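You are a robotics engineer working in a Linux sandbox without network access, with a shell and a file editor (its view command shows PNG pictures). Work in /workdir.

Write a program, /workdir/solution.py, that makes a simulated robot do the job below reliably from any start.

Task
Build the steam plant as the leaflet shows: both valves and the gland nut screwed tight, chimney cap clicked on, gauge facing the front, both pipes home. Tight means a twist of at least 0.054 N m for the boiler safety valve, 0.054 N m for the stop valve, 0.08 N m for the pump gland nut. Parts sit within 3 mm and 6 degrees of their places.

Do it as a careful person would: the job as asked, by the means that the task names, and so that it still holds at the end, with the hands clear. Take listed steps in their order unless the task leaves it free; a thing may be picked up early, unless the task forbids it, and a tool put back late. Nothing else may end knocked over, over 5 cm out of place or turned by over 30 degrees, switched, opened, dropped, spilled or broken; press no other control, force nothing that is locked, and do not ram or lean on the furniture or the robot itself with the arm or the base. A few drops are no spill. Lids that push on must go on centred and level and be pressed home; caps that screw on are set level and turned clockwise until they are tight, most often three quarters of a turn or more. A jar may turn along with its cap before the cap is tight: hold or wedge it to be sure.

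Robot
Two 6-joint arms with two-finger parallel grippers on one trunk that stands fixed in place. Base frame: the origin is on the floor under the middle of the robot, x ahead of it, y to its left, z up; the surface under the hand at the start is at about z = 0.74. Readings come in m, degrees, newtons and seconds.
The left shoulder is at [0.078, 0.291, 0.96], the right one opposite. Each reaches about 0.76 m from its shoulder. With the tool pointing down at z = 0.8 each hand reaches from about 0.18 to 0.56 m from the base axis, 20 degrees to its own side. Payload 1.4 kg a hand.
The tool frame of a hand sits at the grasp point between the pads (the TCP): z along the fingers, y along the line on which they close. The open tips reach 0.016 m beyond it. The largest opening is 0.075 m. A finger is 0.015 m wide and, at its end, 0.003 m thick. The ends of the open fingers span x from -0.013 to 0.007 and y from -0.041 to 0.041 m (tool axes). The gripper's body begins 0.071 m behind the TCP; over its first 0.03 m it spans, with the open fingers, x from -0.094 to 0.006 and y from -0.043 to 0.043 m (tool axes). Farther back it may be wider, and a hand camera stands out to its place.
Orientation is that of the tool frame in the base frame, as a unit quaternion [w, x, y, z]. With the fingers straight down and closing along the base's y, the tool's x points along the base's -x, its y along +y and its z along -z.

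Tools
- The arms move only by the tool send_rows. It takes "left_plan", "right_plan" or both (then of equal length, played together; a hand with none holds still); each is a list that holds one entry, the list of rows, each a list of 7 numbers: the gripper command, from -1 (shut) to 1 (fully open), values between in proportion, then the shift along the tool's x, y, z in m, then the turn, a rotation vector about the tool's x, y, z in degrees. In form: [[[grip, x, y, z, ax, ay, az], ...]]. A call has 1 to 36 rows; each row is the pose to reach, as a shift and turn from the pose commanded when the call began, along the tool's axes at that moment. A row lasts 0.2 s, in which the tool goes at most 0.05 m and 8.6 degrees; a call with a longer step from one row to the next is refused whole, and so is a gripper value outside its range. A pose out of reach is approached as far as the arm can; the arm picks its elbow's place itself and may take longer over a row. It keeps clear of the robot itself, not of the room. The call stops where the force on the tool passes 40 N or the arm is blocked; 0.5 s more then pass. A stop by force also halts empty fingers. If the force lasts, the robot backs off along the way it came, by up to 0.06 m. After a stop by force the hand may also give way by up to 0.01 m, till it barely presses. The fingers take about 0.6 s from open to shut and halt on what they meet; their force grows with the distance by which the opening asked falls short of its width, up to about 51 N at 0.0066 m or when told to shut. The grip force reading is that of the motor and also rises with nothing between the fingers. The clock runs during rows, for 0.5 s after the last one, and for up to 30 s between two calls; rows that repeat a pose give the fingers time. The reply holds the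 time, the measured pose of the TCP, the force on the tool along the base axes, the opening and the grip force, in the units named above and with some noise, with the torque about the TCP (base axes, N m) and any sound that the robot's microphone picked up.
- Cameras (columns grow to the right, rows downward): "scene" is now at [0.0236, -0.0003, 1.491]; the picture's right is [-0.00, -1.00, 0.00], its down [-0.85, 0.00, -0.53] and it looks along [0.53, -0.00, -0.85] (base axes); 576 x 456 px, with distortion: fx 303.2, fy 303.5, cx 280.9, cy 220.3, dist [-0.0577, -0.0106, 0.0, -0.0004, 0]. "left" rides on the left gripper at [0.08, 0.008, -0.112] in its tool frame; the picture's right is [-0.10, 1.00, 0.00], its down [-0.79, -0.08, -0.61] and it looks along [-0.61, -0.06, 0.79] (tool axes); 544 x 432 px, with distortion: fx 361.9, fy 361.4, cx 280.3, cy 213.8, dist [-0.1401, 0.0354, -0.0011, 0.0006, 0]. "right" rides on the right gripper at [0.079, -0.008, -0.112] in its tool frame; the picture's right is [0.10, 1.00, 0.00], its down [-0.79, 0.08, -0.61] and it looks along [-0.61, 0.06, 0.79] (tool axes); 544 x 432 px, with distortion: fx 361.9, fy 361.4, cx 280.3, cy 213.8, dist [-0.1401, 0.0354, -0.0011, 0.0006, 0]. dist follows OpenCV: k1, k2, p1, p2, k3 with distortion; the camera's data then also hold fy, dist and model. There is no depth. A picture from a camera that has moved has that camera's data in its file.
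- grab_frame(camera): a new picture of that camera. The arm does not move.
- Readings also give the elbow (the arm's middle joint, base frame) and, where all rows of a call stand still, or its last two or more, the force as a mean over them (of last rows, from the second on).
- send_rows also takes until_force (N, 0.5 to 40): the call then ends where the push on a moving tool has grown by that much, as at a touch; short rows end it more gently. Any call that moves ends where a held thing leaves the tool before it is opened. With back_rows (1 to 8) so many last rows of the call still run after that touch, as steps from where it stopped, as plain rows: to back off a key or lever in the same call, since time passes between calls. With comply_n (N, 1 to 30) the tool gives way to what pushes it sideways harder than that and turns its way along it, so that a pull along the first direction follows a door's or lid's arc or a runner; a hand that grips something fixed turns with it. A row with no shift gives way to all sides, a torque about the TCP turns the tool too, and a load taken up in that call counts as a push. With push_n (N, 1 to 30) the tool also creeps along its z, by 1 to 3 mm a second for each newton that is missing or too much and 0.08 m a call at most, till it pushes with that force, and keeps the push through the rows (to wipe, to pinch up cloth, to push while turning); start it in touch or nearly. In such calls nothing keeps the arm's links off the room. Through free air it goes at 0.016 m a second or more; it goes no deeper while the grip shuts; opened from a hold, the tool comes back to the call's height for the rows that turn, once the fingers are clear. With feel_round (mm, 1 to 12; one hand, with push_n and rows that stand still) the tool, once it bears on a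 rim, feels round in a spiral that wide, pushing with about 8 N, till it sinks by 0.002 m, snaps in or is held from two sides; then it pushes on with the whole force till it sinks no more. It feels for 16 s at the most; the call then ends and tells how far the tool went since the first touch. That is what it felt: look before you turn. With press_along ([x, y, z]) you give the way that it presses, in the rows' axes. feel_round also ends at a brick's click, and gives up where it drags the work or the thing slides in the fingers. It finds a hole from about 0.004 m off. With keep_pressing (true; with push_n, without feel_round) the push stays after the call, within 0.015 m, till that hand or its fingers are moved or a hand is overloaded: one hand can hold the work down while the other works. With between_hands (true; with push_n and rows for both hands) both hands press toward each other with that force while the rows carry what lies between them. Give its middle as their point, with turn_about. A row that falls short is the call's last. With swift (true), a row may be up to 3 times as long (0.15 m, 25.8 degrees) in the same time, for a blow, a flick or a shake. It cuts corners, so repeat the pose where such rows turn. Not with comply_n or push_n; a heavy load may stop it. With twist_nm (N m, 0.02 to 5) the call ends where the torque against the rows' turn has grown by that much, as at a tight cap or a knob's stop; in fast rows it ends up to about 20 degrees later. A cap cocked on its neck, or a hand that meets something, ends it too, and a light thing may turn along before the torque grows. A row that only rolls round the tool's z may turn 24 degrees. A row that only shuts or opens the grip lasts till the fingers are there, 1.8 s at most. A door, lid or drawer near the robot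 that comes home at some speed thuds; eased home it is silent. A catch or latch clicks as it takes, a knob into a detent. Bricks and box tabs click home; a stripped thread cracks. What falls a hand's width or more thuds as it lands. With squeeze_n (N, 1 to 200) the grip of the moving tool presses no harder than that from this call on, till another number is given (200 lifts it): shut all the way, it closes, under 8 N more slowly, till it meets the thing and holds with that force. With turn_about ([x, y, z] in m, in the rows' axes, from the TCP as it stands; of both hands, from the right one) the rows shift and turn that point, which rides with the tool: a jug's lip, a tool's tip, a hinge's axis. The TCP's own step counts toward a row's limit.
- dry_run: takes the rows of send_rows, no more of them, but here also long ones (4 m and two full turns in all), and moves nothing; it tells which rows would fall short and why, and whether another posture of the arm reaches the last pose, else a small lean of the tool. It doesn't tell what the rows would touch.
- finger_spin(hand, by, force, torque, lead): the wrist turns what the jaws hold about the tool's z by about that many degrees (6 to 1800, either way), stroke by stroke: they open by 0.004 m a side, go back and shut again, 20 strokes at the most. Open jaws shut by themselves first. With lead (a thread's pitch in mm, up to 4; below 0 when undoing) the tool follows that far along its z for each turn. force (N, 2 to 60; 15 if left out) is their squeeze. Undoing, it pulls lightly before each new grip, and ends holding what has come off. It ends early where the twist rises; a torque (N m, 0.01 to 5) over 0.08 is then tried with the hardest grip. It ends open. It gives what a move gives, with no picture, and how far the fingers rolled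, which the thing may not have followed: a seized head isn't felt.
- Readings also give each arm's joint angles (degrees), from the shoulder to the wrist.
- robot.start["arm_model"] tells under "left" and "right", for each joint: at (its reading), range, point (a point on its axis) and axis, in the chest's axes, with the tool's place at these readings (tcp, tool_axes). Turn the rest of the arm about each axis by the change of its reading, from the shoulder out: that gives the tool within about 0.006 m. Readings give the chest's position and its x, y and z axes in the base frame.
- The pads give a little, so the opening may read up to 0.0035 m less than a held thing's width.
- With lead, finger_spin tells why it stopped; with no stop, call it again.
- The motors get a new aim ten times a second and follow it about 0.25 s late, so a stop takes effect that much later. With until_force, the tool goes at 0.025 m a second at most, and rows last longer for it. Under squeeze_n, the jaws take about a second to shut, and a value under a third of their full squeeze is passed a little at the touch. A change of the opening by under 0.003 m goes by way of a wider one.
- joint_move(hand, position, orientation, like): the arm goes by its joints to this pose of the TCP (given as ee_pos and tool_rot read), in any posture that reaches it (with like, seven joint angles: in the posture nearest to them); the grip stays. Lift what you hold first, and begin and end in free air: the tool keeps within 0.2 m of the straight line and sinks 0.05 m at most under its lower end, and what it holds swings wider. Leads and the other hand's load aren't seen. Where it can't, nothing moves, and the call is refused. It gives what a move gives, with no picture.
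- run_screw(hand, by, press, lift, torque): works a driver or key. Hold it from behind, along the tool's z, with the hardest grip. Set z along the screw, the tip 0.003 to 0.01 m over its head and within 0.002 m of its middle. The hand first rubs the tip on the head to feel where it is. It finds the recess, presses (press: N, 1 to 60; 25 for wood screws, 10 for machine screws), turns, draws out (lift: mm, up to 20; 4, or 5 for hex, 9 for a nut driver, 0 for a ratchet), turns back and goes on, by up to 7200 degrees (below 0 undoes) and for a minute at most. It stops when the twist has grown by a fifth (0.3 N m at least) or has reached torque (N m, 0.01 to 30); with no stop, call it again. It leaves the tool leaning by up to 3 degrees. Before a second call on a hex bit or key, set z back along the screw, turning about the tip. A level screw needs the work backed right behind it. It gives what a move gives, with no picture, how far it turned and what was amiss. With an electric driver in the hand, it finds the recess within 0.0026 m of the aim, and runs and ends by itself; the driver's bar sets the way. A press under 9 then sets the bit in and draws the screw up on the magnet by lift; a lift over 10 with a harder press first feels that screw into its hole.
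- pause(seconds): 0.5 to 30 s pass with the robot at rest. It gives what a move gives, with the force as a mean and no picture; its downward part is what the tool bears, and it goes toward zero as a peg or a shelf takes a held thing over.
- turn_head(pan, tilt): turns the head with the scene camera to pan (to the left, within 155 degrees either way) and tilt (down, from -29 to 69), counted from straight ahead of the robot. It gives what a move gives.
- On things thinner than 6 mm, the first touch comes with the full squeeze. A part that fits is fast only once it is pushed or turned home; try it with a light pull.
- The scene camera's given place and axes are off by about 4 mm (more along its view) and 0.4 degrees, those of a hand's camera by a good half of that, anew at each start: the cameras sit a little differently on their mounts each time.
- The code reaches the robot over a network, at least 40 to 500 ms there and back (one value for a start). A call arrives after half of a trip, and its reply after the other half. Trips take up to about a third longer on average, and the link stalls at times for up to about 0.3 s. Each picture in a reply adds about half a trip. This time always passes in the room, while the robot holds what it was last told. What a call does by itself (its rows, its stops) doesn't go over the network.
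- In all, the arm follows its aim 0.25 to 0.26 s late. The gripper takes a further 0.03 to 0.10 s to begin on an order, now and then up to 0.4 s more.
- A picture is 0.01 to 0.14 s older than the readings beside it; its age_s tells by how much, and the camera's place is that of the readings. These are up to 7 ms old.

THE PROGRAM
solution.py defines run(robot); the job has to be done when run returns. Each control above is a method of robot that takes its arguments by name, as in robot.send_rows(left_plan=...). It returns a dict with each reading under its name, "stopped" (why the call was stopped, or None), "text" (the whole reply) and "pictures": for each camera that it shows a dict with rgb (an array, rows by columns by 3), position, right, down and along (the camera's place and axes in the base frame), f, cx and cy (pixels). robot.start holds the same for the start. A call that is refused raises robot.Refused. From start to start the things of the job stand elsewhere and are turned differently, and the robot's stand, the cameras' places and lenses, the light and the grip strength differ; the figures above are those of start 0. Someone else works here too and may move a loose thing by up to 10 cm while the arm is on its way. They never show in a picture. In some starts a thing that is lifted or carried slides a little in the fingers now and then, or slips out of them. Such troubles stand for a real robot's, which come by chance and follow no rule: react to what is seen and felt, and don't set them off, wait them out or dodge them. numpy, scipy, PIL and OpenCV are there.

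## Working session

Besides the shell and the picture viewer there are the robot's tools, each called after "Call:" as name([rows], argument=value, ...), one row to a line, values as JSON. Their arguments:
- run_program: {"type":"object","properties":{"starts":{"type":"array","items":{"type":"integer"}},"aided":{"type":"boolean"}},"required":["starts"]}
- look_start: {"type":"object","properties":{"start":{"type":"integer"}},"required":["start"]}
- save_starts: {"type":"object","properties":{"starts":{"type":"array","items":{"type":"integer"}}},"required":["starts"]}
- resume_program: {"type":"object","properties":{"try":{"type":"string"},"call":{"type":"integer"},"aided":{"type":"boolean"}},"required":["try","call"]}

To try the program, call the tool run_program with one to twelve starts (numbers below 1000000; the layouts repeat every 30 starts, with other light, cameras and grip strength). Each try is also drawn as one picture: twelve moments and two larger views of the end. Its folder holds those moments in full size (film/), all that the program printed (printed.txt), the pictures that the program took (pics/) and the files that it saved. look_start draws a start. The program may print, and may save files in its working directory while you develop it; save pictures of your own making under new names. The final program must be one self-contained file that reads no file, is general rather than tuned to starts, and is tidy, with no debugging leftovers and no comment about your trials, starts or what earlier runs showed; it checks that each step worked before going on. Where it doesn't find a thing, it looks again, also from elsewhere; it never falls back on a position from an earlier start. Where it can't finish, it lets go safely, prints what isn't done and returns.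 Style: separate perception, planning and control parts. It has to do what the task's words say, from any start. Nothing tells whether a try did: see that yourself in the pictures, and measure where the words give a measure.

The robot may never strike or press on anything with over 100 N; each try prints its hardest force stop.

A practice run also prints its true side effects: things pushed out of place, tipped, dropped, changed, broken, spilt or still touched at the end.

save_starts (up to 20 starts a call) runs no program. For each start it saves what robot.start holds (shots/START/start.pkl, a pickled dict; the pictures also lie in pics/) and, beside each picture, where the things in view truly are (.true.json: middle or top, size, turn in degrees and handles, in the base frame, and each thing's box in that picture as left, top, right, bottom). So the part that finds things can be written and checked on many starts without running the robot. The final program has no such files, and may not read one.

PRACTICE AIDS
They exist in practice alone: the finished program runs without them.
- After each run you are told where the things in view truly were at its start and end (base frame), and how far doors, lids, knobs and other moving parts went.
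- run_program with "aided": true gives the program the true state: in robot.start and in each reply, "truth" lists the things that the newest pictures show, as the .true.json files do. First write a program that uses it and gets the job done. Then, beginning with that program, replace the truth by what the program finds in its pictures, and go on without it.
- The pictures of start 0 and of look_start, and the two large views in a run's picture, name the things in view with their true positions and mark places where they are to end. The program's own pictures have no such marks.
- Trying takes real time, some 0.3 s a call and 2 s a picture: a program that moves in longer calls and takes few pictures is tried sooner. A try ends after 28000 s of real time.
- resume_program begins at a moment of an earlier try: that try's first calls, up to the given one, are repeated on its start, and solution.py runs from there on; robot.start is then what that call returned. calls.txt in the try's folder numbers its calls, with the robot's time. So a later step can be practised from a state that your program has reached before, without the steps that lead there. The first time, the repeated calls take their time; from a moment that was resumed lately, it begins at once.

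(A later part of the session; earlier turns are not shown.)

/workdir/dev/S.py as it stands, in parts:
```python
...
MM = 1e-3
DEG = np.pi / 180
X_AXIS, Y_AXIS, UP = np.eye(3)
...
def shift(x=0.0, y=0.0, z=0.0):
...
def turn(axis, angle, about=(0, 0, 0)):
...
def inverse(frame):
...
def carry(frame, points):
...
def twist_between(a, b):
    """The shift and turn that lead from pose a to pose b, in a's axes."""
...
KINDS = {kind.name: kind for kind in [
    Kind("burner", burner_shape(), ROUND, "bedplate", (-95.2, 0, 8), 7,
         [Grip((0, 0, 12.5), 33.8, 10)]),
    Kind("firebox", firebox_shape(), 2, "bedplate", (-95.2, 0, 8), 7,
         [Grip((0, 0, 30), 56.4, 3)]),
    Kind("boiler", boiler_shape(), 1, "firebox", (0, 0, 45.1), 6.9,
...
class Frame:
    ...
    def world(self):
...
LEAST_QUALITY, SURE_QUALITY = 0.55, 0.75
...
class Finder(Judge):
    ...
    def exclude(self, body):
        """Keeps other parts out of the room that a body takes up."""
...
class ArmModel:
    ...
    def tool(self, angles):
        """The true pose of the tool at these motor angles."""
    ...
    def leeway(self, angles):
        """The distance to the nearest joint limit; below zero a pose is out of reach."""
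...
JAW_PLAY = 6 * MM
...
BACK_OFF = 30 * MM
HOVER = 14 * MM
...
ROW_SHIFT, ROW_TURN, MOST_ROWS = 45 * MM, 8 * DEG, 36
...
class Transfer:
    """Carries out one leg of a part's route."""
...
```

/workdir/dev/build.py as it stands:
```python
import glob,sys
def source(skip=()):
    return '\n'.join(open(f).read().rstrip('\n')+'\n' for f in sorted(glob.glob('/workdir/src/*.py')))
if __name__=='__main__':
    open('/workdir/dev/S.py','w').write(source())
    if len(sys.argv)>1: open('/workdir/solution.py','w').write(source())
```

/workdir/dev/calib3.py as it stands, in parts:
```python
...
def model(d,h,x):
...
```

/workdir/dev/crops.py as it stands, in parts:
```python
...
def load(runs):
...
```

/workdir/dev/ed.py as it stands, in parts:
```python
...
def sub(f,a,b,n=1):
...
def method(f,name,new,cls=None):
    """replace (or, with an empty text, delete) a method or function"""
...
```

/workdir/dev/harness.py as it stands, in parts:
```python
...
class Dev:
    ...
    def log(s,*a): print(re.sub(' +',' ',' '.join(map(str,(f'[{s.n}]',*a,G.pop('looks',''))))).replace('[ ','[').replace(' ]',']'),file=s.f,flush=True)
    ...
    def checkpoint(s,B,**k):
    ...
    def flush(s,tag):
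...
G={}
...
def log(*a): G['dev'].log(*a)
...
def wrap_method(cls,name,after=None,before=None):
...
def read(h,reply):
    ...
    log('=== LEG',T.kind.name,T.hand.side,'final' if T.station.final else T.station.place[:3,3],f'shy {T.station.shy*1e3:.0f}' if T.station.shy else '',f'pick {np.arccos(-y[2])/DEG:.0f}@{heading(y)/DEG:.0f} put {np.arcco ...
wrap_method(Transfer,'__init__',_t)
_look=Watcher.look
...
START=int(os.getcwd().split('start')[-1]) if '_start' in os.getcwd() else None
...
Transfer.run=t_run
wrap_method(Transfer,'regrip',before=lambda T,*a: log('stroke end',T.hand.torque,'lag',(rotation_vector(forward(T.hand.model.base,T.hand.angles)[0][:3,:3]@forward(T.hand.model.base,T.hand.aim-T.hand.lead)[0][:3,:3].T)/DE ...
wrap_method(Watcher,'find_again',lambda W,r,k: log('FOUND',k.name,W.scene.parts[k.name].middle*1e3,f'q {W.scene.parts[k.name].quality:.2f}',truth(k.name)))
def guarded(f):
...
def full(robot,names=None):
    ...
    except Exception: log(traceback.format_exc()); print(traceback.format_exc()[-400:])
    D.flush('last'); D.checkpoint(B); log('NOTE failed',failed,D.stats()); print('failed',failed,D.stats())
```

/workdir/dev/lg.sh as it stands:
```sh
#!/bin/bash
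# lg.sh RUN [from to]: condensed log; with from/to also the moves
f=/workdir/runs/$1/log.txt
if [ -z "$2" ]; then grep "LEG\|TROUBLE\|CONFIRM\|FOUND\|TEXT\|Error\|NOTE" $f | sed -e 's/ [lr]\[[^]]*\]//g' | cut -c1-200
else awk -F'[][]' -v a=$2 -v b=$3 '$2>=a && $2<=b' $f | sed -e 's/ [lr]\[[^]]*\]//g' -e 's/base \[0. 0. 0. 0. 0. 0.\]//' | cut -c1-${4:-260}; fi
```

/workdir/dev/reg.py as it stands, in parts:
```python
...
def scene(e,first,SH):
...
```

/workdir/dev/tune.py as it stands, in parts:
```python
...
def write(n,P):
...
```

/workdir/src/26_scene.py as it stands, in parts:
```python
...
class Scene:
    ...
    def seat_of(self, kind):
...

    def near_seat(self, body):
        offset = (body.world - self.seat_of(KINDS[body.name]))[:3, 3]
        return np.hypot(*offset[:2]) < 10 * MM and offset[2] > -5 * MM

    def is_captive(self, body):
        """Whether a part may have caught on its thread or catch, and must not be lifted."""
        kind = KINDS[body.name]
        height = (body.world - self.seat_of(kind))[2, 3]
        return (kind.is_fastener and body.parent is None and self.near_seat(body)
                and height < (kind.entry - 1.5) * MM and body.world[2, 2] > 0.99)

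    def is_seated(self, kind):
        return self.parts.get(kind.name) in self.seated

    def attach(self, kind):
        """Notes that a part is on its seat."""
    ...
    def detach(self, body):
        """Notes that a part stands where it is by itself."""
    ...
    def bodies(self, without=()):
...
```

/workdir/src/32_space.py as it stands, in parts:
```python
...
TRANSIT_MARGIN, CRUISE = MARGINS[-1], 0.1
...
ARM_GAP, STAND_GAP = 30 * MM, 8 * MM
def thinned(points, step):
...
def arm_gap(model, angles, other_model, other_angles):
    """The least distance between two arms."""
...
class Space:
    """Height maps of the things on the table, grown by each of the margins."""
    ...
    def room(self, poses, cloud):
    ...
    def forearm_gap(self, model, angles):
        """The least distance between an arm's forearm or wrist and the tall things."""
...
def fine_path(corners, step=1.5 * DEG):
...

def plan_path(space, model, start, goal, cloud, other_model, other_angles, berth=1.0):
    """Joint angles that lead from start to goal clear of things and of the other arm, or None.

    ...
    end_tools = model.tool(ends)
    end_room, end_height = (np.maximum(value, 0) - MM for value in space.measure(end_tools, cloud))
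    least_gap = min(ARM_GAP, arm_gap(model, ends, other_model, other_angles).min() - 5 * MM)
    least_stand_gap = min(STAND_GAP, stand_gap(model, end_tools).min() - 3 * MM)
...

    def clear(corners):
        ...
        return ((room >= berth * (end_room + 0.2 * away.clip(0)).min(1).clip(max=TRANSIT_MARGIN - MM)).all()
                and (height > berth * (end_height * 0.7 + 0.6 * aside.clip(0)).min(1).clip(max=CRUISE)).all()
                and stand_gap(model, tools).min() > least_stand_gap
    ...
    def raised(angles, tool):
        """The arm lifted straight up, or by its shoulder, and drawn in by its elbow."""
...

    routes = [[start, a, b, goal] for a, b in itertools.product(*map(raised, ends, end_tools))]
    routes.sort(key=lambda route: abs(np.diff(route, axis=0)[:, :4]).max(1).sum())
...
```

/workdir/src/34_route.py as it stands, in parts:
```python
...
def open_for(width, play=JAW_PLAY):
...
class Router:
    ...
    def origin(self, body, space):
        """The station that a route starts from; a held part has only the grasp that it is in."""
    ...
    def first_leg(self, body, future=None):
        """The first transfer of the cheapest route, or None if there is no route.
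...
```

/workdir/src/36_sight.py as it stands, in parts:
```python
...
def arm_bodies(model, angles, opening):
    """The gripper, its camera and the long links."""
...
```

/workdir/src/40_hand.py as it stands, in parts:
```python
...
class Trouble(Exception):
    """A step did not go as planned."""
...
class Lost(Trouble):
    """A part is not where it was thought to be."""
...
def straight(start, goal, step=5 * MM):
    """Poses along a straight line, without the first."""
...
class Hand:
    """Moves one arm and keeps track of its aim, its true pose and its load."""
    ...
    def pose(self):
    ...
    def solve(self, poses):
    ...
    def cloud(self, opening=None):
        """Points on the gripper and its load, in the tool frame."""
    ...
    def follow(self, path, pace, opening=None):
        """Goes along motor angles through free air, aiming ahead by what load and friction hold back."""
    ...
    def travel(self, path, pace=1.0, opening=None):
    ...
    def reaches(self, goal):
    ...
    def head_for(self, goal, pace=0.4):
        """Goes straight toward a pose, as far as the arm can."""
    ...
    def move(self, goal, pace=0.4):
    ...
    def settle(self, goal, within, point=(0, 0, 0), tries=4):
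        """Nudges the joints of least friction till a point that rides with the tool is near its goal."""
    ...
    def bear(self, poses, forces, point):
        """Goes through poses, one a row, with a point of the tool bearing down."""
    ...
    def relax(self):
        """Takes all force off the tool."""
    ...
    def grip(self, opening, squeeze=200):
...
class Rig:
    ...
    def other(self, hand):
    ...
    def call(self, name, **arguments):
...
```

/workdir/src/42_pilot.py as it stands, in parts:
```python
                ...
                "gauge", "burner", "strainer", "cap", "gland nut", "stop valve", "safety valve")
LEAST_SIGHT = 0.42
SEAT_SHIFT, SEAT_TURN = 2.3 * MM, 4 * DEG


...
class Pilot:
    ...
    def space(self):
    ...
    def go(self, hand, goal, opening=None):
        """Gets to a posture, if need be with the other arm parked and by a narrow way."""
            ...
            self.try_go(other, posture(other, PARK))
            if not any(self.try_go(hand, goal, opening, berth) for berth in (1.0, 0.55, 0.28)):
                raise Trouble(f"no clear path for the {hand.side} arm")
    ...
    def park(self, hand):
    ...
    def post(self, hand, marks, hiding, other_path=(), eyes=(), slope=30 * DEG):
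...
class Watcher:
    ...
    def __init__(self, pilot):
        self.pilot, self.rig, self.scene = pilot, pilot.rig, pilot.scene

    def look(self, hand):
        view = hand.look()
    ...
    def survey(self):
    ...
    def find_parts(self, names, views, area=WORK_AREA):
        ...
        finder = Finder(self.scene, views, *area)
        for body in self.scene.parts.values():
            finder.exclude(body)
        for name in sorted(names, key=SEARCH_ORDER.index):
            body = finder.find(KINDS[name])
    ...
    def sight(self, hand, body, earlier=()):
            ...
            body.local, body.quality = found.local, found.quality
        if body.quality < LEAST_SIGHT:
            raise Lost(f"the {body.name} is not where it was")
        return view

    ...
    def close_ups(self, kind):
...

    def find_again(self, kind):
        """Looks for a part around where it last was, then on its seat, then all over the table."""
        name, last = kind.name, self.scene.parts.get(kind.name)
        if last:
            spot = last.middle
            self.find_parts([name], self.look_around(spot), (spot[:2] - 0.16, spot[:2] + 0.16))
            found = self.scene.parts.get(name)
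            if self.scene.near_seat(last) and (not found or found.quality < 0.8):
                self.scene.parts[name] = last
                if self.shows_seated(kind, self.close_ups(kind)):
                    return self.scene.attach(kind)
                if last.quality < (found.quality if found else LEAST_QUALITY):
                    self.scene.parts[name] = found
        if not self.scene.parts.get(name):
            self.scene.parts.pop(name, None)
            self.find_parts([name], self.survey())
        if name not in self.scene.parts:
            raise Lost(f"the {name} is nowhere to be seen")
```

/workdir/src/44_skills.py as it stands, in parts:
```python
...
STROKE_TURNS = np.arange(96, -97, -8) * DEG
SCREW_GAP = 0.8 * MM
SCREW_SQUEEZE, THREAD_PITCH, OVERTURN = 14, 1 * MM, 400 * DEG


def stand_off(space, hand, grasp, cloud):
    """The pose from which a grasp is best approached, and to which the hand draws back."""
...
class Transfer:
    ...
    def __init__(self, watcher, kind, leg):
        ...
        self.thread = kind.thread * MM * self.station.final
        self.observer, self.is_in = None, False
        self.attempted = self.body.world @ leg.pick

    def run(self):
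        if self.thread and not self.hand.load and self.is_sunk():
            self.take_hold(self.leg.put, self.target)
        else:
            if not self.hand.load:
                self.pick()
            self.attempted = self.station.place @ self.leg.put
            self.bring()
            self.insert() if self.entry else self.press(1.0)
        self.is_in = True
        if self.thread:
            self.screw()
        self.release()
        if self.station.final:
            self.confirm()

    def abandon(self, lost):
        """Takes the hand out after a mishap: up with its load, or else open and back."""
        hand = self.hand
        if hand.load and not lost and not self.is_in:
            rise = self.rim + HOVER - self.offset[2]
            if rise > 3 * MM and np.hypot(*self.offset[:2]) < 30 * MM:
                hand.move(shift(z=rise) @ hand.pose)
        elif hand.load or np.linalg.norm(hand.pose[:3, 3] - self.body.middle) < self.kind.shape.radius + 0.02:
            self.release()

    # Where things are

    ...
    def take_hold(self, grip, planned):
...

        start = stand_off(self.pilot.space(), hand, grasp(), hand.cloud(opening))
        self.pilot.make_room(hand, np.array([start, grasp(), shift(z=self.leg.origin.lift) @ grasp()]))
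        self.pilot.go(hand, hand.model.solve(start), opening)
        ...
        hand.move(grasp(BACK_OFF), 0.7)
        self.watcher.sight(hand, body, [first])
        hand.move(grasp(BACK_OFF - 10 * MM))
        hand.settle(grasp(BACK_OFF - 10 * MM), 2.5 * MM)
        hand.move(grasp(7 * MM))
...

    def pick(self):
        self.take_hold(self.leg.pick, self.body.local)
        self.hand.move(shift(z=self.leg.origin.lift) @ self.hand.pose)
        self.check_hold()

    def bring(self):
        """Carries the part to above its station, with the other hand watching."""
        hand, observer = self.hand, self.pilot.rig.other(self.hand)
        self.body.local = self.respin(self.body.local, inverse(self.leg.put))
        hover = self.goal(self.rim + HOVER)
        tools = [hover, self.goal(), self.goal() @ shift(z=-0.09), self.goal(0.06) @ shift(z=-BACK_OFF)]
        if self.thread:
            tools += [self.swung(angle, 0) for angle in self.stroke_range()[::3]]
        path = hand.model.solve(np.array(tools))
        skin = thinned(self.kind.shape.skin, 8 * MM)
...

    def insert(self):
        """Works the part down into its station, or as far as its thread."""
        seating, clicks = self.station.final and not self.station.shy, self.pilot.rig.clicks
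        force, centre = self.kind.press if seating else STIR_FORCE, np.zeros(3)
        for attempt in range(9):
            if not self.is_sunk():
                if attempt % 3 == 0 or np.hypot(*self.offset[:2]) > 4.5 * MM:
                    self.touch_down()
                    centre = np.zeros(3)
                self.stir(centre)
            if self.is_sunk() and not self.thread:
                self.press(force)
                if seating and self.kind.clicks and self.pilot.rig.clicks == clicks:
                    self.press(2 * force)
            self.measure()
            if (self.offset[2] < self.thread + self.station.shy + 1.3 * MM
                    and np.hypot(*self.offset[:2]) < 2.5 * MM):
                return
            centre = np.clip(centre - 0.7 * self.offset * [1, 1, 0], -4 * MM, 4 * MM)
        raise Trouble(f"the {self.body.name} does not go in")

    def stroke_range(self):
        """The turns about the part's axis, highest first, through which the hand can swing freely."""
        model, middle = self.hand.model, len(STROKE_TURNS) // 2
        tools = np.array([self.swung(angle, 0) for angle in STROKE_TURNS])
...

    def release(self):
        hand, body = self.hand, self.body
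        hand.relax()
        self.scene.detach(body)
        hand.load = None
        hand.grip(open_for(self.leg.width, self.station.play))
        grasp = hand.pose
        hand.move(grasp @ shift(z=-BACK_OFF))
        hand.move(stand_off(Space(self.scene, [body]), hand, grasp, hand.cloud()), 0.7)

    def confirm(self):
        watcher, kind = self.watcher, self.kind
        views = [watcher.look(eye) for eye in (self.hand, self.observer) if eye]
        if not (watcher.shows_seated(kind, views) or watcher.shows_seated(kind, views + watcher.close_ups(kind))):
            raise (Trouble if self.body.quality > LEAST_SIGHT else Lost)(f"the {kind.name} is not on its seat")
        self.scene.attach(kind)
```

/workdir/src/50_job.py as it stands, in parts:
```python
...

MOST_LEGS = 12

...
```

```bash
cd /workdir/dev; cat > /tmp/e.py <<'E'
from ed import *
f='26_scene.py'
method(f,'near_seat','''
    def near_seat(self, body):
        kind = KINDS[body.name]
        if kind.base in KINDS and not self.is_seated(KINDS[kind.base]):
            return False
        offset = (body.world - self.seat_of(kind))[:3, 3]
        return np.hypot(*offset[:2]) < 10 * MM and offset[2] > -5 * MM
''')
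method(f,'is_captive','''
    def is_captive(self, body):
        """Whether a part may have caught on its thread or catch, and must not be lifted."""
        kind = KINDS[body.name]
        return (kind.is_fastener and body.parent is None and self.near_seat(body) and body.world[2, 2] > 0.99
                and (body.world - self.seat_of(kind))[2, 3] < (kind.entry - 1.5) * MM)
''')
f='42_pilot.py'
sub(f,'''        self.pilot, self.rig, self.scene = pilot, pilot.rig, pilot.scene
''','''        self.pilot, self.rig, self.scene = pilot, pilot.rig, pilot.scene
        self.doubted = []
''')
sub(f,'''        for body in self.scene.parts.values():
            finder.exclude(body)
''','''        phantoms = [one for one, other in itertools.combinations(self.doubted, 2)
                    if one.name == other.name in names and np.linalg.norm(one.middle - other.middle) < 15 * MM]
        for body in [*self.scene.parts.values(), *phantoms]:
            finder.exclude(body)
''')
sub(f,'''        if body.quality < LEAST_SIGHT:
''','''        if body.quality < LEAST_SIGHT:
            self.doubted.append(copy.copy(body))
''')
method(f,'find_again','''
    def find_again(self, kind):
        """Looks for a part around where it last was, then on its seat, then all over the table."""
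        name, parts = kind.name, self.scene.parts
        last, views = parts.get(name), []
        if last:
            spot = last.middle
            views = self.look_around(spot)
            self.find_parts([name], views, (spot[:2] - 0.16, spot[:2] + 0.16))
        quality = parts[name].quality if name in parts else 0
        if last and self.scene.near_seat(last) and quality < 0.8:
            parts[name] = last
            if self.shows_seated(kind, self.close_ups(kind)) and self.scene.is_fast(kind):
                self.scene.attach(kind)
            if self.scene.is_seated(kind) or last.quality > max(quality, LEAST_QUALITY):
                return
        if quality < SURE_QUALITY or parts[name] is last:
            self.find_parts([name], self.survey() + views)
        if name not in parts:
            self.doubted = []
            raise Lost(f"the {name} is nowhere to be seen")
''')
sub('26_scene.py','''    def is_seated(self, kind):''','''    def is_fast(self, kind):
        return not kind.is_fastener or kind.name in self.fastened

    def is_seated(self, kind):''')
f='44_skills.py'
sub(f,'''SCREW_GAP = 0.8 * MM
SCREW_SQUEEZE, THREAD_PITCH, OVERTURN = 14, 1 * MM, 400 * DEG
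''','''SCREW_GAP, GAP_DOUBT, THREAD_LEAD = 0.8 * MM, 0.6 * MM, MM / (2 * np.pi)
SCREW_SQUEEZE, SAFE_SLIP, OVERTURN = 14, 5 * MM, 180 * DEG
''')
method(f,'stand_off','''
def stand_off(space, hand, near, cloud):
    """The pose from which a pose near a grasp is best approached, and to which the hand draws back."""
    options = [shift(z=up) @ near @ shift(z=-back)
               for up, back in ((0, 0.06), (0.03, 0.03), (0.06, 0), (0, 0.03), (0.03, 0), (0, 0.01))]

    def worth(option):
        angles = hand.model.solve(option)
        return (min(space.room(straight(near, option), cloud).min(), 0.01)
                + min(space.forearm_gap(hand.model, angles), 0) - (hand.model.leeway(angles) < DEG))

    return max(options, key=worth)
''')
sub(f,'''        self.observer, self.is_in = None, False
''','''        self.observer, self.is_at, self.is_in = None, None, False
''')
method(f,'run','''
    def run(self):
        captive = self.scene.is_captive(self.body)
        if captive:
            self.resume()
        else:
            if not self.hand.load:
                self.pick()
            self.bring()
        self.insert() if self.entry else self.press(1.0)
        self.is_in = True
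        if self.thread:
            self.screw(captive)
        if self.station.shy:
            self.hand.move(self.goal(self.station.shy))
            self.hand.settle(self.goal(self.station.shy), MM, self.foot)
        if self.station.final:
            self.scene.fastened.add(self.kind.name)
        self.release()
        if self.station.final:
            self.confirm()
''',cls='Transfer')
method(f,'abandon','''
    def abandon(self, lost):
        """Takes the hand out after a mishap: up with its load, or else open and back."""
        hand = self.hand
        if hand.load and not (lost or self.is_in or hand.is_empty):
            rise = self.rim + HOVER - self.offset[2]
            if rise > 3 * MM and np.hypot(*self.offset[:2]) < 30 * MM:
                hand.head_for(shift(z=rise) @ hand.pose)
        elif hand.load or self.is_at:
            self.release()
''')
sub(f,'''        start = stand_off(self.pilot.space(), hand, grasp(), hand.cloud(opening))
''','''        start = stand_off(self.pilot.space(), hand, grasp(BACK_OFF), hand.cloud(opening))
''')
sub(f,'''        self.watcher.sight(hand, body, [first])
''','''        self.watcher.sight(hand, body, [first])
        self.is_at = self.leg.origin
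''')
method(f,'pick','''
    def pick(self):
        self.take_hold(self.leg.pick, self.body.local)
        self.hand.head_for(shift(z=self.leg.origin.lift) @ self.hand.pose)
        self.check_hold()

    def resume(self):
        """Takes hold of a part that has caught on its seat, to go on fastening it."""
        self.attempted = self.station.place @ self.leg.put
        self.take_hold(self.leg.put, self.target)
        self.is_at, self.is_in = self.station, True
        self.post_observer()
        self.measure(slack=2)
''')
method(f,'bring','''
    def post_observer(self):
        """Brings the other hand to where it sees the part go in, or else out of the way."""
        hand, observer, hover = self.hand, self.pilot.rig.other(self.hand), self.goal(self.rim + HOVER)
        tools = [hover, self.goal(), self.goal() @ shift(z=-0.09), self.goal(0.06) @ shift(z=-BACK_OFF)]
        if self.thread:
            tools += [self.swung(angle, 0) for angle in self.stroke_range()[::3]]
        path = hand.model.solve(np.array(tools))
        marks = carry(shift(z=self.rim + 3 * MM) @ self.target, thinned(self.kind.shape.skin, 8 * MM))
        hiding = self.scene.bodies([self.body]) + arm_bodies(hand.model, path[0], hand.opening)
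        if self.pilot.post(observer, marks, hiding, path, [carry(hover, hand.model.mount[:3, 3])]):
            self.observer = observer
        else:
            self.pilot.park(observer)

    def bring(self):
        """Carries the part to above its station, with the other hand watching."""
        self.attempted = self.station.place @ self.leg.put
        self.body.local = self.respin(self.body.local, inverse(self.leg.put))
        self.post_observer()
        self.check_hold()
        self.pilot.go(self.hand, self.hand.model.solve(self.goal(self.rim + HOVER)))
        self.is_at = self.station
        self.measure(slack=2)
        slid = twist_between(self.leg.put, inverse(self.body.local))
        if np.linalg.norm(slid[:3]) > 6 * MM or np.linalg.norm(slid[3:]) > 10 * DEG:
            self.attempted = None
            raise Trouble(f"the {self.body.name} has shifted in the jaws")
''')
method(f,'insert','''
    def insert(self):
        """Works the part down into its station, or as far as its thread."""
        seating, clicks = self.station.final and not self.station.shy, self.pilot.rig.clicks
        force, centre, allowed = self.kind.press if seating else SLIDE_FORCE, np.zeros(3), 1.3 * MM
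        for attempt in range(9):
            if not self.is_sunk():
                if attempt % 3 == 0 or np.hypot(*self.offset[:2]) > 4.5 * MM:
                    self.touch_down()
                    centre = np.zeros(3)
                self.stir(centre)
            pressing = self.is_sunk() and not self.thread
            if pressing:
                self.press(force)
                if seating and self.kind.clicks and self.pilot.rig.clicks == clicks:
                    self.press(2 * force)
                self.is_in |= seating and self.kind.clicks and self.pilot.rig.clicks > clicks
            self.measure()
            if self.offset[2] < self.thread + self.station.shy + allowed and np.hypot(*self.offset[:2]) < 2.5 * MM:
                return
            allowed = min(allowed + 0.4 * MM * pressing, SEAT_SHIFT)
            centre = np.clip(centre - 0.7 * self.offset * [1, 1, 0], -4 * MM, 4 * MM)
        raise Trouble(f"the {self.body.name} does not go in")
''')
method(f,'regrip','''
    def regrip(self, swing, start, gap, look):
        """Opens the jaws, swings them back to the start of a stroke and shuts them on the part again."""
        hand = self.hand
        hand.relax()
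        hand.grip(open_for(self.leg.width))
        angles = np.linspace(swing, start, int(abs(start - swing) / ROW_TURN) + 2)
        tools = np.array([self.swung(angle, gap) for angle in angles])
        hand.follow(hand.solve(tools), 1.0)
        if look:
            self.watcher.look(hand)
        hand.settle(tools[-1], 1.2 * MM, tries=3)
        hand.grip(0, SCREW_SQUEEZE)
        self.check_hold()
        self.body.local = self.respin(inverse(hand.pose) @ shift(z=gap) @ self.target, inverse(self.leg.put))

    def stroke(self, length, gap, force):
        """Turns the part clockwise and follows it down its thread, by gap at the most."""
        axis = self.body.world[:3, 3]
        poses = [shift(z=-min(angle * THREAD_LEAD, gap)) @ turn(UP, -angle, axis) @ self.hand.pose
                 for angle in np.linspace(0, length, int(length / ROW_TURN) + 2)[1:]]
        self.hand.bear(np.array(poses), np.full(len(poses), force), self.foot)
''')
method(f,'screw','''
    def screw(self, resumed):
        """Turns the part down in long strokes, then on in short ones, so that the jaws slip at a set torque."""
        turns, short = self.stroke_range(), 2 * SAFE_SLIP / self.leg.width
        start, swing = 0.0, None
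        self.hand.grip(0, SCREW_SQUEEZE)
        for _ in range(3):
            gap, doubt = (min(self.offset[2], self.thread), GAP_DOUBT) if resumed else (self.thread, 0)
            while gap + doubt > -OVERTURN * THREAD_LEAD:
                length = np.clip((gap - doubt) / THREAD_LEAD, short, turns[0] - turns[-1])
                if swing is not None:
                    last, start = start, np.clip(length / 2, turns[-1] + length, turns[0])
                    self.regrip(swing, start, max(gap, 0), abs(start - last) > 10 * DEG)
                length = min(length, start - turns[-1])
                self.stroke(length, max(gap, 0), 1.5 * (swing is None))
                gap, swing = gap - length * THREAD_LEAD, start - length
            self.measure(slack=2)
            if self.offset[2] < SCREW_GAP:
                return
            resumed = True
        raise Trouble(f"the {self.body.name} does not screw down")
''')
method(f,'release','''
    def release(self):
        """Lets go and draws back: along the fingers, but straight up out of a well."""
        hand, body, play = self.hand, self.body, self.is_at.play if self.is_at else JAW_PLAY
        hand.relax()
        self.scene.detach(body)
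        if self.is_in and self.station.final and self.kind.is_fastener:
            body.local = shift(z=np.clip(self.offset[2], 0, self.thread)) @ self.target
        hand.load, opening = None, open_for(self.leg.width, play)
        hand.grip(opening)
        if hand.opening < opening - 2 * MM:
            hand.grip(hand.opening - MM)
        back, up = hand.pose @ shift(z=-BACK_OFF), shift(z=BACK_OFF) @ hand.pose
        hand.head_for(up if play < JAW_PLAY or hand.reaches(up) > hand.reaches(back) else back)
        self.is_at = None
        hand.head_for(stand_off(Space(self.scene, [body]), hand, hand.pose, hand.cloud()), 0.7)
''')
f='50_job.py'
sub(f,"MOST_LEGS = 12","MOST_LEGS, MOST_DEAD_ENDS = 14, 3")
method(f,'fit','''
    def next_leg(self, kind, barred, lost):
        if lost:
            self.lay_down()
            self.watcher.find_again(kind)
        if self.scene.is_seated(kind):
            return None
        leg = self.router(kind, barred).first_leg(self.scene.parts[kind.name])
        if leg is None:
            raise Lost(f"there is no way to take the {kind.name} to its seat")
        return leg

    def fit(self, kind):
        """Brings one part to its seat, in as many transfers as it takes."""
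        barred, lost, dead_ends = [], kind.name not in self.scene.parts, 0
        for _ in range(MOST_LEGS):
            leg = None
            try:
                leg = self.next_leg(kind, barred, lost)
                lost = False
                if leg:
                    self.carry_out(kind, leg, barred)
            except Trouble as trouble:
                print(f"trouble: {trouble}")
                lost, dead_ends = lost or isinstance(trouble, (Lost, Unseen)), dead_ends + (leg is None)
            if self.scene.is_seated(kind):
                return
            if dead_ends == MOST_DEAD_ENDS:
                break
        raise Trouble(f"the {kind.name} could not be fitted")
''')
E
./py /tmp/e.py; python3 build.py; python3 - <<'E'
s=open('/workdir/dev/harness.py').read()
a=s.index("wrap_method(Transfer,'regrip'"); b=s.index("wrap_method(Watcher,'find_again'")
s=s[:a]+'''def _stroke(T,r,length,gap,force):
    h=T.hand; log(f'stroke {length/DEG:.0f} gap {gap*1e3:.2f} torque',h.torque,'lag',((h.aim-h.lead-h.angles)/DEG).round(2))
wrap_method(Transfer,'stroke',_stroke)
_send=Hand.send
def send(h,aims,*a,**k):
    q,aim=h.angles,h.aim
    try: return _send(h,aims,*a,**k)
    finally: G.setdefault('raw',[]).append((G['dev'].n,h.side,sys._getframe(1).f_code.co_name,bool(h.load),q,aim,h.lead.copy(),h.aim,h.angles,h.force,h.torque))
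Hand.send=send
'''+s[b:]
s=s.replace("D.flush('last'); D.checkpoint(B);","D.flush('last'); D.checkpoint(B); pickle.dump(G.get('raw'),open('raw.pkl','wb'));")
open('/workdir/dev/harness.py','w').write(s)
E
cat > /tmp/t.py <<'E'
from harness import *
import pickle,time
for run,n in (('7',388),('9',617),('13',438),('7',684),('7',723)):
    fs=glob.glob(f'../runs/023_start{run}/m/ck{n}.pkl')
    if not fs: print('no',run,n); continue
    B,k=pickle.load(open(fs[0],'rb')); T=k['T']; h=T.hand; o=B.rig.other(h)
    if not h.load: print('no load'); continue
    T.body.local=T.respin(T.body.local,inverse(T.leg.put))
    goal=h.model.solve(T.goal(T.rim+HOVER)); sp=B.pilot.space()
    for berth in 1,.55,.28:
        t=time.time(); p=plan_path(sp,h.model,h.angles,goal,h.cloud(),o.model,o.angles,berth); print(run,n,T.kind.name,berth,None if p is None else len(p),f'{time.time()-t:.1f}s')
        if p is not None: break
E
./py /tmp/t.py
```

```text
7 388 pump 1 None 0.4s
7 388 pump 0.55 None 0.5s
7 388 pump 0.28 None 0.4s
9 617 wide pipe 1 None 0.3s
9 617 wide pipe 0.55 90 0.0s
13 438 pump 1 52 0.0s
7 684 wide pipe 1 None 0.3s
7 684 wide pipe 0.55 51 0.0s
7 723 wide pipe 1 None 0.3s
7 723 wide pipe 0.55 53 0.0s
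```

```bash
cd /workdir/dev; cat > /tmp/t.py <<'E'
from harness import *
import pickle,time
B,k=pickle.load(open(f'../runs/023_start7/m/ck388.pkl','rb')); T=k['T']; h=T.hand; o=B.rig.other(h)
T.body.local=T.respin(T.body.local,inverse(T.leg.put))
goal=h.model.solve(T.goal(T.rim+HOVER)); sp=B.pilot.space(); m=h.model
print((h.angles/DEG).round(),(goal/DEG).round(),(o.angles/DEG).round(),h.pose[:3,3],m.tool(goal)[:3,3])
ends=np.array([h.angles,goal]); print(sp.measure(m.tool(ends),h.cloud()),sp.forearm_gap(m,ends),arm_gap(m,ends,o.model,o.angles))
for up in (0.01,.02,.03,.05,.07,.12):
    qs=np.array([m.solve(shift(z=up)@t) for t in m.tool(ends)])
    print(up,m.leeway(qs)/DEG,sp.measure(m.tool(qs),h.cloud()),sp.forearm_gap(m,qs),arm_gap(m,qs,o.model,o.angles))
for b in sp.things:
    P=carry(h.pose,h.cloud()); d=cKDTree(carry(b.world,b.shape.skin)).query(P)[0].min()
    if d<.04: print(b.name,d,b.middle)
E
./py /tmp/t.py; bash lg.sh 023_start7 375 402 130 | grep -v "^.... [0-9]"
```

```text
[-32.  68. -44. -50.  39.  48.] [  -4.   32.   40. -134.    3.    6.] [-53.  -1.   5. -15.   2.   3.] [0.59 0.06 0.8 ] [0.54 0.27 0.81]
(array([0.02, 0.02]), array([-0.  ,  0.01])) [0.02  inf] [0.38 0.47]
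0.01 [15.09 44.68] (array([0.02, 0.02]), array([0.01, 0.02])) [0.02  inf] [0.38 0.47]
0.02 [13.97 44.93] (array([0.02, 0.02]), array([0.02, 0.03])) [0.03  inf] [0.38 0.47]
0.03 [12.63 45.27] (array([0.02, 0.02]), array([0.03, 0.04])) [0.04  inf] [0.38 0.47]
0.05 [ 9.16 46.23] (array([0.02, 0.02]), array([0.05, 0.06])) [0.04  inf] [0.38 0.47]
0.07 [ 4.21 47.57] (array([0.02, 0.02]), array([0.07, 0.08])) [0.05  inf] [0.38 0.47]
0.12 [-16.12  52.45] (array([0.02, 0.02]), array([0.12, 0.13])) [inf inf] [0.38 0.47]
boiler 0.038563700772825095 [0.47 0.11 0.85]
tank 0.02675508564587271 [ 0.47 -0.07  0.79]
[375] CONFIRM tank True q 0.80 base q [0.87, 0.91] [-0.1 -0.3 -0.4 -0.4 0.4 0.8] TRUE [0.47, -0.071, 0.788] yaw -90.0 tilt 0 z [0.
[375] END calls 375 pics 92 sim 716s real 688s waiting 611s cpu 43s 
[375] === LEG pump left [0.46 0.29 0.75] pick 47@30 put 60@-0 width 53 
[376] 17 r gap 61.1 F[0. -2. 0.] 
[377] 9 l gap 65.9 F[-4. 4. -1.] tcp-part[-60. -35.3 62.] 
[378] sight pump q 1.15 moved [1.7 1.4 -0.2]
[379] 4 l gap 65.9 F[-2. 2. 1.] tcp-part[-18.7 -8.9 20.2] 
[380] sight pump q 0.95 moved [-1.2 -1. -0.2] UNREGISTERED
[381] 2 l gap 65.9 F[-4. 4. 1.] tcp-part[-12.9 -7.8 13.1] 
[382] 2 l gap 65.9 F[-6. 4. 0.] tcp-part[-5.4 -2.1 4.4] 
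[383] 2 l gap 65.9 F[-4. 2. -1.] tcp-part[1.1 0.6 -0.7] 
[384] 2 l gap 65.9 F[1. -2. 0.] tcp-part[0.6 0.1 -0.7] 
[385] 1 l gap 53.3 F[0. -0. 1.] tcp-part[0.5 0.1 -0.4] 
[386] 3 l gap 53.3 F[-1. 1. -2.] off[120.5 -218.9 0.6] rot[4.7 16.5 24.1] 
[387] 2 r gap 61.1 F[1. -1. 1.] 
[388] 2 r gap 61.1 F[-1. 2. -1.] 
[388] TROUBLE no clear path for the left arm TRUE [0.597, 0.061, 0.784] yaw 114.0 tilt 17 z [0.739, 0.829] 
[388] END calls 388 pics 94 sim 738s real 702s waiting 623s cpu 45s 
[388] NOTE trouble: no clear path for the left arm 
[388] === LEG pump left [0.54 0.27 0.75] pick 45@31 put 60@0 width 53 
[389] 22 r gap 75.1 F[-1. -1. 1.] 
[390] 22 r gap 75.1 F[-0. 1. -1.] 
[390] TROUBLE no clear path for the left arm TRUE [0.597, 0.061, 0.784] yaw 114.0 tilt 17 z [0.739, 0.83] 
[390] END calls 390 pics 94 sim 750s real 712s waiting 631s cpu 47s 
[390] NOTE trouble: no clear path for the left arm 
[390] === LEG pump left [0.5 0.35 0.75] pick 45@31 put 60@0 width 53 
[391] 2 r gap 75.1 F[1. 0. -0.] 
[392] 2 r gap 75.1 F[-0. -0. -0.] 
[392] TROUBLE no clear path for the left arm TRUE [0.597, 0.061, 0.784] yaw 114.0 tilt 17 z [0.739, 0.83] 
[392] END calls 392 pics 94 sim 754s real 717s waiting 634s cpu 49s 
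[392] NOTE trouble: no clear path for the left arm 
[392] === LEG pump left [0.34 -0.28 0.75] pick 45@31 put 60@-60 width 53 
[393] 16 r gap 75.1 F[-1. 0. 0.] 
[394] 16 r gap 75.1 F[0. -0. -1.] 
[395] 25 l gap 53.3 F[0. -0. -2.] off[-2.9 12.4 2.5] rot[2.8 1.2 0.5] 
[397] measure pump q 0.82 in hand [-1.4 -0.1 0.7] [0.2 -0.6 -0.3] base l gap 53.3 F[0. -0. -2.] off[-2.7 10.2 4.1] rot[2. 1.2 0.5]
[398] 11 l gap 53.3 F[-1. 2. -0.] off[-0.2 1.4 0.8] rot[0.2 0.2 0.1] 
[399] 2 l gap 53.3 F[0. -2. -0.] off[-0.5 1.3 0.1] rot[0.3 0.1 0.1] 
[400] 1 l gap 65.1 F[-0. 0. 0.] tcp-part[-0.3 1.4 -0.7] 
[401] 3 l gap 65.1 F[2. -2. -1.] tcp-part[-12.6 24.1 13.3] 
[402] 3 l gap 65.1 F[1. -2. -1.] tcp-part[-38.4 68.2 45.9] 
[402] END calls 402 pics 96 sim 778s real 738s waiting 654s cpu 50s 
[402] === LEG pump right final pick 20@31 put 20@90 width 19 
```

```bash
cd /workdir/dev; cat > /tmp/e.py <<'E'
from ed import *
f='/workdir/src/32_space.py'; s=open(f).read()
a=s.index("    routes = [[start, a, b, goal] for a, b in itertools.product(*map")
s=s[:a]+'''    return connect([[[end, via] for via in raised(end, tool)] for end, tool in zip(ends, end_tools)],
                   clear, lambda via: model.leeway(via) > DEG and model.tool(via)[0, 3] > 0.2)


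def connect(trees, clear, allowed):
    """Joins two trees of branches by a clear line, growing them at random till there is one."""
    def length(pair):
        return abs(np.diff(pair[0] + pair[1][::-1], axis=0)[:, :4]).max(1).sum()

    for out, back in sorted(itertools.product(*trees), key=length):
        if clear([out[-1], back[-1]]):
            return fine_path(out + back[::-1])
    rng = np.random.default_rng(0)
    for side in (0, 1) * 300:
        branch = trees[side][rng.integers(len(trees[side]))]
        via = branch[-1] + rng.normal([0, -8, 3, 0, 0, 0], 15) * DEG
        if allowed(via) and clear([branch[-1], via]):
            trees[side].append(branch + [via])
            nearest = min(trees[1 - side], key=lambda other: abs(other[-1] - via)[:4].sum())
            if clear([via, nearest[-1]]):
                return fine_path((branch + [via] + nearest[::-1])[::-1 if side else 1])
    return None
'''
open(f,'w').write(s)
E
./py /tmp/e.py; python3 build.py; cat > /tmp/t.py <<'E'
from harness import *
import pickle,time
for run,n in (('7',388),('9',617),('7',684)):
    B,k=pickle.load(open(f'../runs/023_start{run}/m/ck{n}.pkl','rb')); T=k['T']; h=T.hand; o=B.rig.other(h)
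    T.body.local=T.respin(T.body.local,inverse(T.leg.put))
    goal=h.model.solve(T.goal(T.rim+HOVER)); sp=B.pilot.space()
    for berth in 1,.55,.28:
        t=time.time(); p=plan_path(sp,h.model,h.angles,goal,h.cloud(),o.model,o.angles,berth); print(run,n,T.kind.name,berth,None if p is None else (len(p),h.model.tool(p)[:,2,3].max()),f'{time.time()-t:.1f}s')
        if p is not None: break
E
./py /tmp/t.py
cat > /workdir/solution.py <<'E'
import sys; sys.path.insert(0,'/workdir/dev')
from harness import *
_screw=Transfer.screw
def screw(T,resumed):
    _screw(T,resumed)
    short=2*SAFE_SLIP/T.leg.width; swing=-short/2
    for sq in (10,14,20,30,40,51):
        S.SCREW_SQUEEZE=sq; log('NOTE squeeze',sq)
        for i in range(3):
            T.regrip(swing,short/2,0,False); T.stroke(short,0,0)
            if i==2:
                for j in range(2): T.pilot.rig.call('pause',seconds=1.0); log('pause',T.hand.torque,((T.hand.aim-T.hand.angles)/DEG).round(2))
    S.SCREW_SQUEEZE=14
if START in (9,12): Transfer.screw=screw
def run(robot): full(robot,['burner','firebox','boiler','safety valve','stop valve','pump','gland nut'] if START in (9,12) else None)
E
```

```text
7 388 pump 1 None 1.2s
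7 388 pump 0.55 None 1.3s
7 388 pump 0.28 None 1.3s
9 617 wide pipe 1 (76, np.float64(1.3237624463176654)) 0.2s
7 684 wide pipe 1 (76, np.float64(1.3224333591496413)) 0.2s
```

```bash
cd /workdir/dev; cat > /tmp/e.py <<'E'
from ed import *
f='32_space.py'
sub(f,"other_model, other_angles, berth=1.0):","other_model, other_angles, berth, detours):")
sub(f,"    end_room, end_height = (np.maximum(value, 0) - MM for value in space.measure(end_tools, cloud))\n",
"    end_room, end_height = (value - MM for value in space.measure(end_tools, cloud))\n    end_height = np.minimum(end_height, 0.7 * berth * end_height)\n")
sub(f,"(height > berth * (end_height * 0.7 + 0.6 * aside.clip(0)).min(1).clip(max=CRUISE)).all()",
      "(height > (end_height + 0.6 * berth * aside.clip(0)).min(1).clip(max=berth * CRUISE)).all()")
sub(f,'''    return connect([[[end, via] for via in raised(end, tool)] for end, tool in zip(ends, end_tools)],
                   clear, lambda via: model.leeway(via) > DEG and model.tool(via)[0, 3] > 0.2)
''','''    def allowed(via):
        x, _, z = model.tool(via)[:3, 3]
        return model.leeway(via) > DEG and x > 0.2 and z < 1.15

    trees = [[[end, via] for via in raised(end, tool)] for end, tool in zip(ends, end_tools)]
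    return connect(trees, clear, allowed, detours)
''')
sub(f,"def connect(trees, clear, allowed):","def connect(trees, clear, allowed, detours):")
sub(f,"(0, 1) * 300","(0, 1) * detours")
f='42_pilot.py'
sub(f,"LEAST_SIGHT = 0.42\n","LEAST_SIGHT = 0.42\nWIDE_WAYS, NARROW_WAYS = ((1, 0), (0.55, 0), (1, 60)), ((0.55, 200), (0.28, 400))\n")
method(f,'try_go','''
    def try_go(self, hand, goal, opening=None, ways=WIDE_WAYS):
        other, space = self.rig.other(hand), self.space()
        if arm_gap(hand.model, goal, other.model, other.angles) < ARM_GAP / 2:
            return False
        for berth, detours in ways:
            path = plan_path(space, hand.model, hand.angles, goal, hand.cloud(opening),
                             other.model, other.angles, berth, detours)
            if path is not None:
                with contextlib.suppress(Blocked):
                    hand.travel(path, np.sqrt(berth) * (0.7 if hand.load else 1.0), opening)
                    return True
                break
        return False
''')
sub(f,"if not any(self.try_go(hand, goal, opening, berth) for berth in (1.0, 0.55, 0.28)):","if not self.try_go(hand, goal, opening, WIDE_WAYS + NARROW_WAYS):")
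f='44_skills.py'
sub(f,'''        self.hand.head_for(shift(z=self.leg.origin.lift) @ self.hand.pose)
        self.check_hold()
''','''        lifted = shift(z=self.leg.origin.lift) @ self.hand.pose
        self.hand.head_for(lifted)
        if (lifted - self.hand.pose)[2, 3] > 5 * MM:
            self.hand.head_for(lifted)
        self.check_hold()
''')
E
./py /tmp/e.py; python3 build.py; sed -i 's/for berth in 1,.55,.28:/for berth in WIDE_WAYS+NARROW_WAYS:/; s/o.angles,berth)/o.angles,*berth)/' /tmp/t.py; ./py /tmp/t.py; cat routes.py | head -30
```

```text
7 388 pump (1, 0) (89, np.float64(1.1352204946514848)) 0.1s
9 617 wide pipe (1, 0) None 0.0s
9 617 wide pipe (0.55, 0) None 0.0s
9 617 wide pipe (1, 60) None 0.2s
9 617 wide pipe (0.55, 200) (56, np.float64(1.1448941722863943)) 0.1s
7 684 wide pipe (1, 0) None 0.0s
7 684 wide pipe (0.55, 0) (51, np.float64(1.0276531865127694)) 0.0s
from det import *
from types import SimpleNamespace as NS
def desc(T): z=T[:3,2]; return f"{np.arccos(-z[2])/DEG:.0f}@{heading(z)/DEG:.0f}"
_c=Router.cheapest
def ch(R,st,*a): r=_c(R,st,*a); R.last=(*r,st); return r
Router.cheapest=ch
def load_scene(s):
    sc,ms=pickle.load(open(f'/tmp/scene{s}.pkl','rb'))
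    sc.seated=[]
    for n,b in sc.parts.items(): b.shape=KINDS[n].shape
    return sc,[NS(model=m,load=None) for m in ms]
if __name__=='__main__':
  for s in sys.argv[1:]:
    sc,hands=load_scene(s); t0=time.time(); out=f'{s} bed {sc.bedplate.world[:2,3]}:'
    for k in KINDS.values():
        fu=sc.foreseen(k); b=sc.parts[k.name]
        if not Router(fu,hands,k).first_leg(fu.parts[k.name]):
            R=Router(sc,hands,k); leg=R.first_leg(b,fu); out+=f' STAGE {k.name} {R.last[0]:.0f}'
            if leg: b.local=leg.station.place
    for k in KINDS.values():
        b=sc.parts[k.name]; o=f' | {k.name}'
        for i in range(5):
            R=Router(sc,hands,k); leg=R.first_leg(b)
            if i==0: c=R.last[0]
            if leg is None: o+=' NONE'+str([np.isfinite(x.prices).sum(1).tolist() for x in R.last[2][:4]]); break
            o+=f" {R.last[0]:.0f}{'LR'[leg.hand is hands[1]]}"+(f"{desc(leg.station.place@leg.put)}" if leg.station.final else 'h' if leg.station.entry else 's')+(f' shy{leg.station.shy*1e3:.0f}' if leg.station.shy else ''); b.local=leg.station.place
            if leg.station.final: break
        if c>9 or k.well: out+=o
        sc.attach(k)
    print(out,f'{time.time()-t0:.0f}s',flush=True)
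```

```bash
cd /workdir/dev; (./py routes.py 1 2 3 7 8 9 10 > /tmp/r1.txt 2>&1 &  ./py routes.py 12 13 15 20 21 24 29 > /tmp/r2.txt 2>&1; wait); cat /tmp/r1.txt /tmp/r2.txt | cut -c1-420; free -m
```

```text
1 bed [ 0.58 -0.02]: | safety valve 12Ls 6L70@-15 | pump 12Rs 4R30@0 | strainer 16Rs 9R20@0 shy4 20s
2 bed [0.52 0.07]: | boiler 12Ls 7Ls 4L10@45 | strainer 9R20@-15 shy4 15s
3 bed [ 0.52 -0.03]: | gauge 15Ls 6L50@-0 | strainer 9R10@15 shy4 15s
7 bed [0.47 0.02]: | strainer 8R20@-15 shy4 13s
8 bed [0.52 0.17]: | strainer 10L30@-30 shy4 | ram 10Ls 5L50@-15 14s
9 bed [0.47 0.07]: | strainer 9R10@60 shy4 | ram 10Rs 4R40@45 14s
10 bed [0.57 0.17]: | strainer 12R40@15 shy8 12s
12 bed [0.47 0.07]: | strainer 9R10@14 shy4 12s
13 bed [0.52 0.07]: | firebox 12Ls 3L0@-8 | pump 10Ls 4L10@0 | strainer 9R20@45 shy4 | ram 11Rs 5R50@30 18s
15 bed [0.47 0.02]: | gauge 18Rh 4L20@-0 | strainer 7R20@45 16s
20 bed [ 0.62 -0.03]: | boiler 9Ls 5L40@-0 | gauge 10Lh 4L40@-0 | tank 9Rs 4R30@45 | strainer 10R30@30 shy4 | ram 9Rs 5R40@30 16s
21 bed [0.51 0.12]: | boiler 12Ls 5L50@-15 | strainer 17Ls 12Ls 8L20@-15 shy4 | ram 9Rs 5R50@45 30s
24 bed [0.47 0.07]: STAGE ram inf | strainer 10L30@-60 shy4 | ram NONE[[0, 0], [195, 160], [111, 290], [160, 259]] 14s
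29 bed [0.52 0.12]: STAGE pump inf | gauge 17Ls 12Lh 4L0@3 | pump NONE[[0, 1], [16, 23], [16, 23], [117, 0]] | strainer 9L20@-14 shy4 | ram 10Rs 5R50@46 32s
               total        used        free      shared  buff/cache   available
Mem:            3984         383        3224          13         616        3601
Swap:              0           0           0
```

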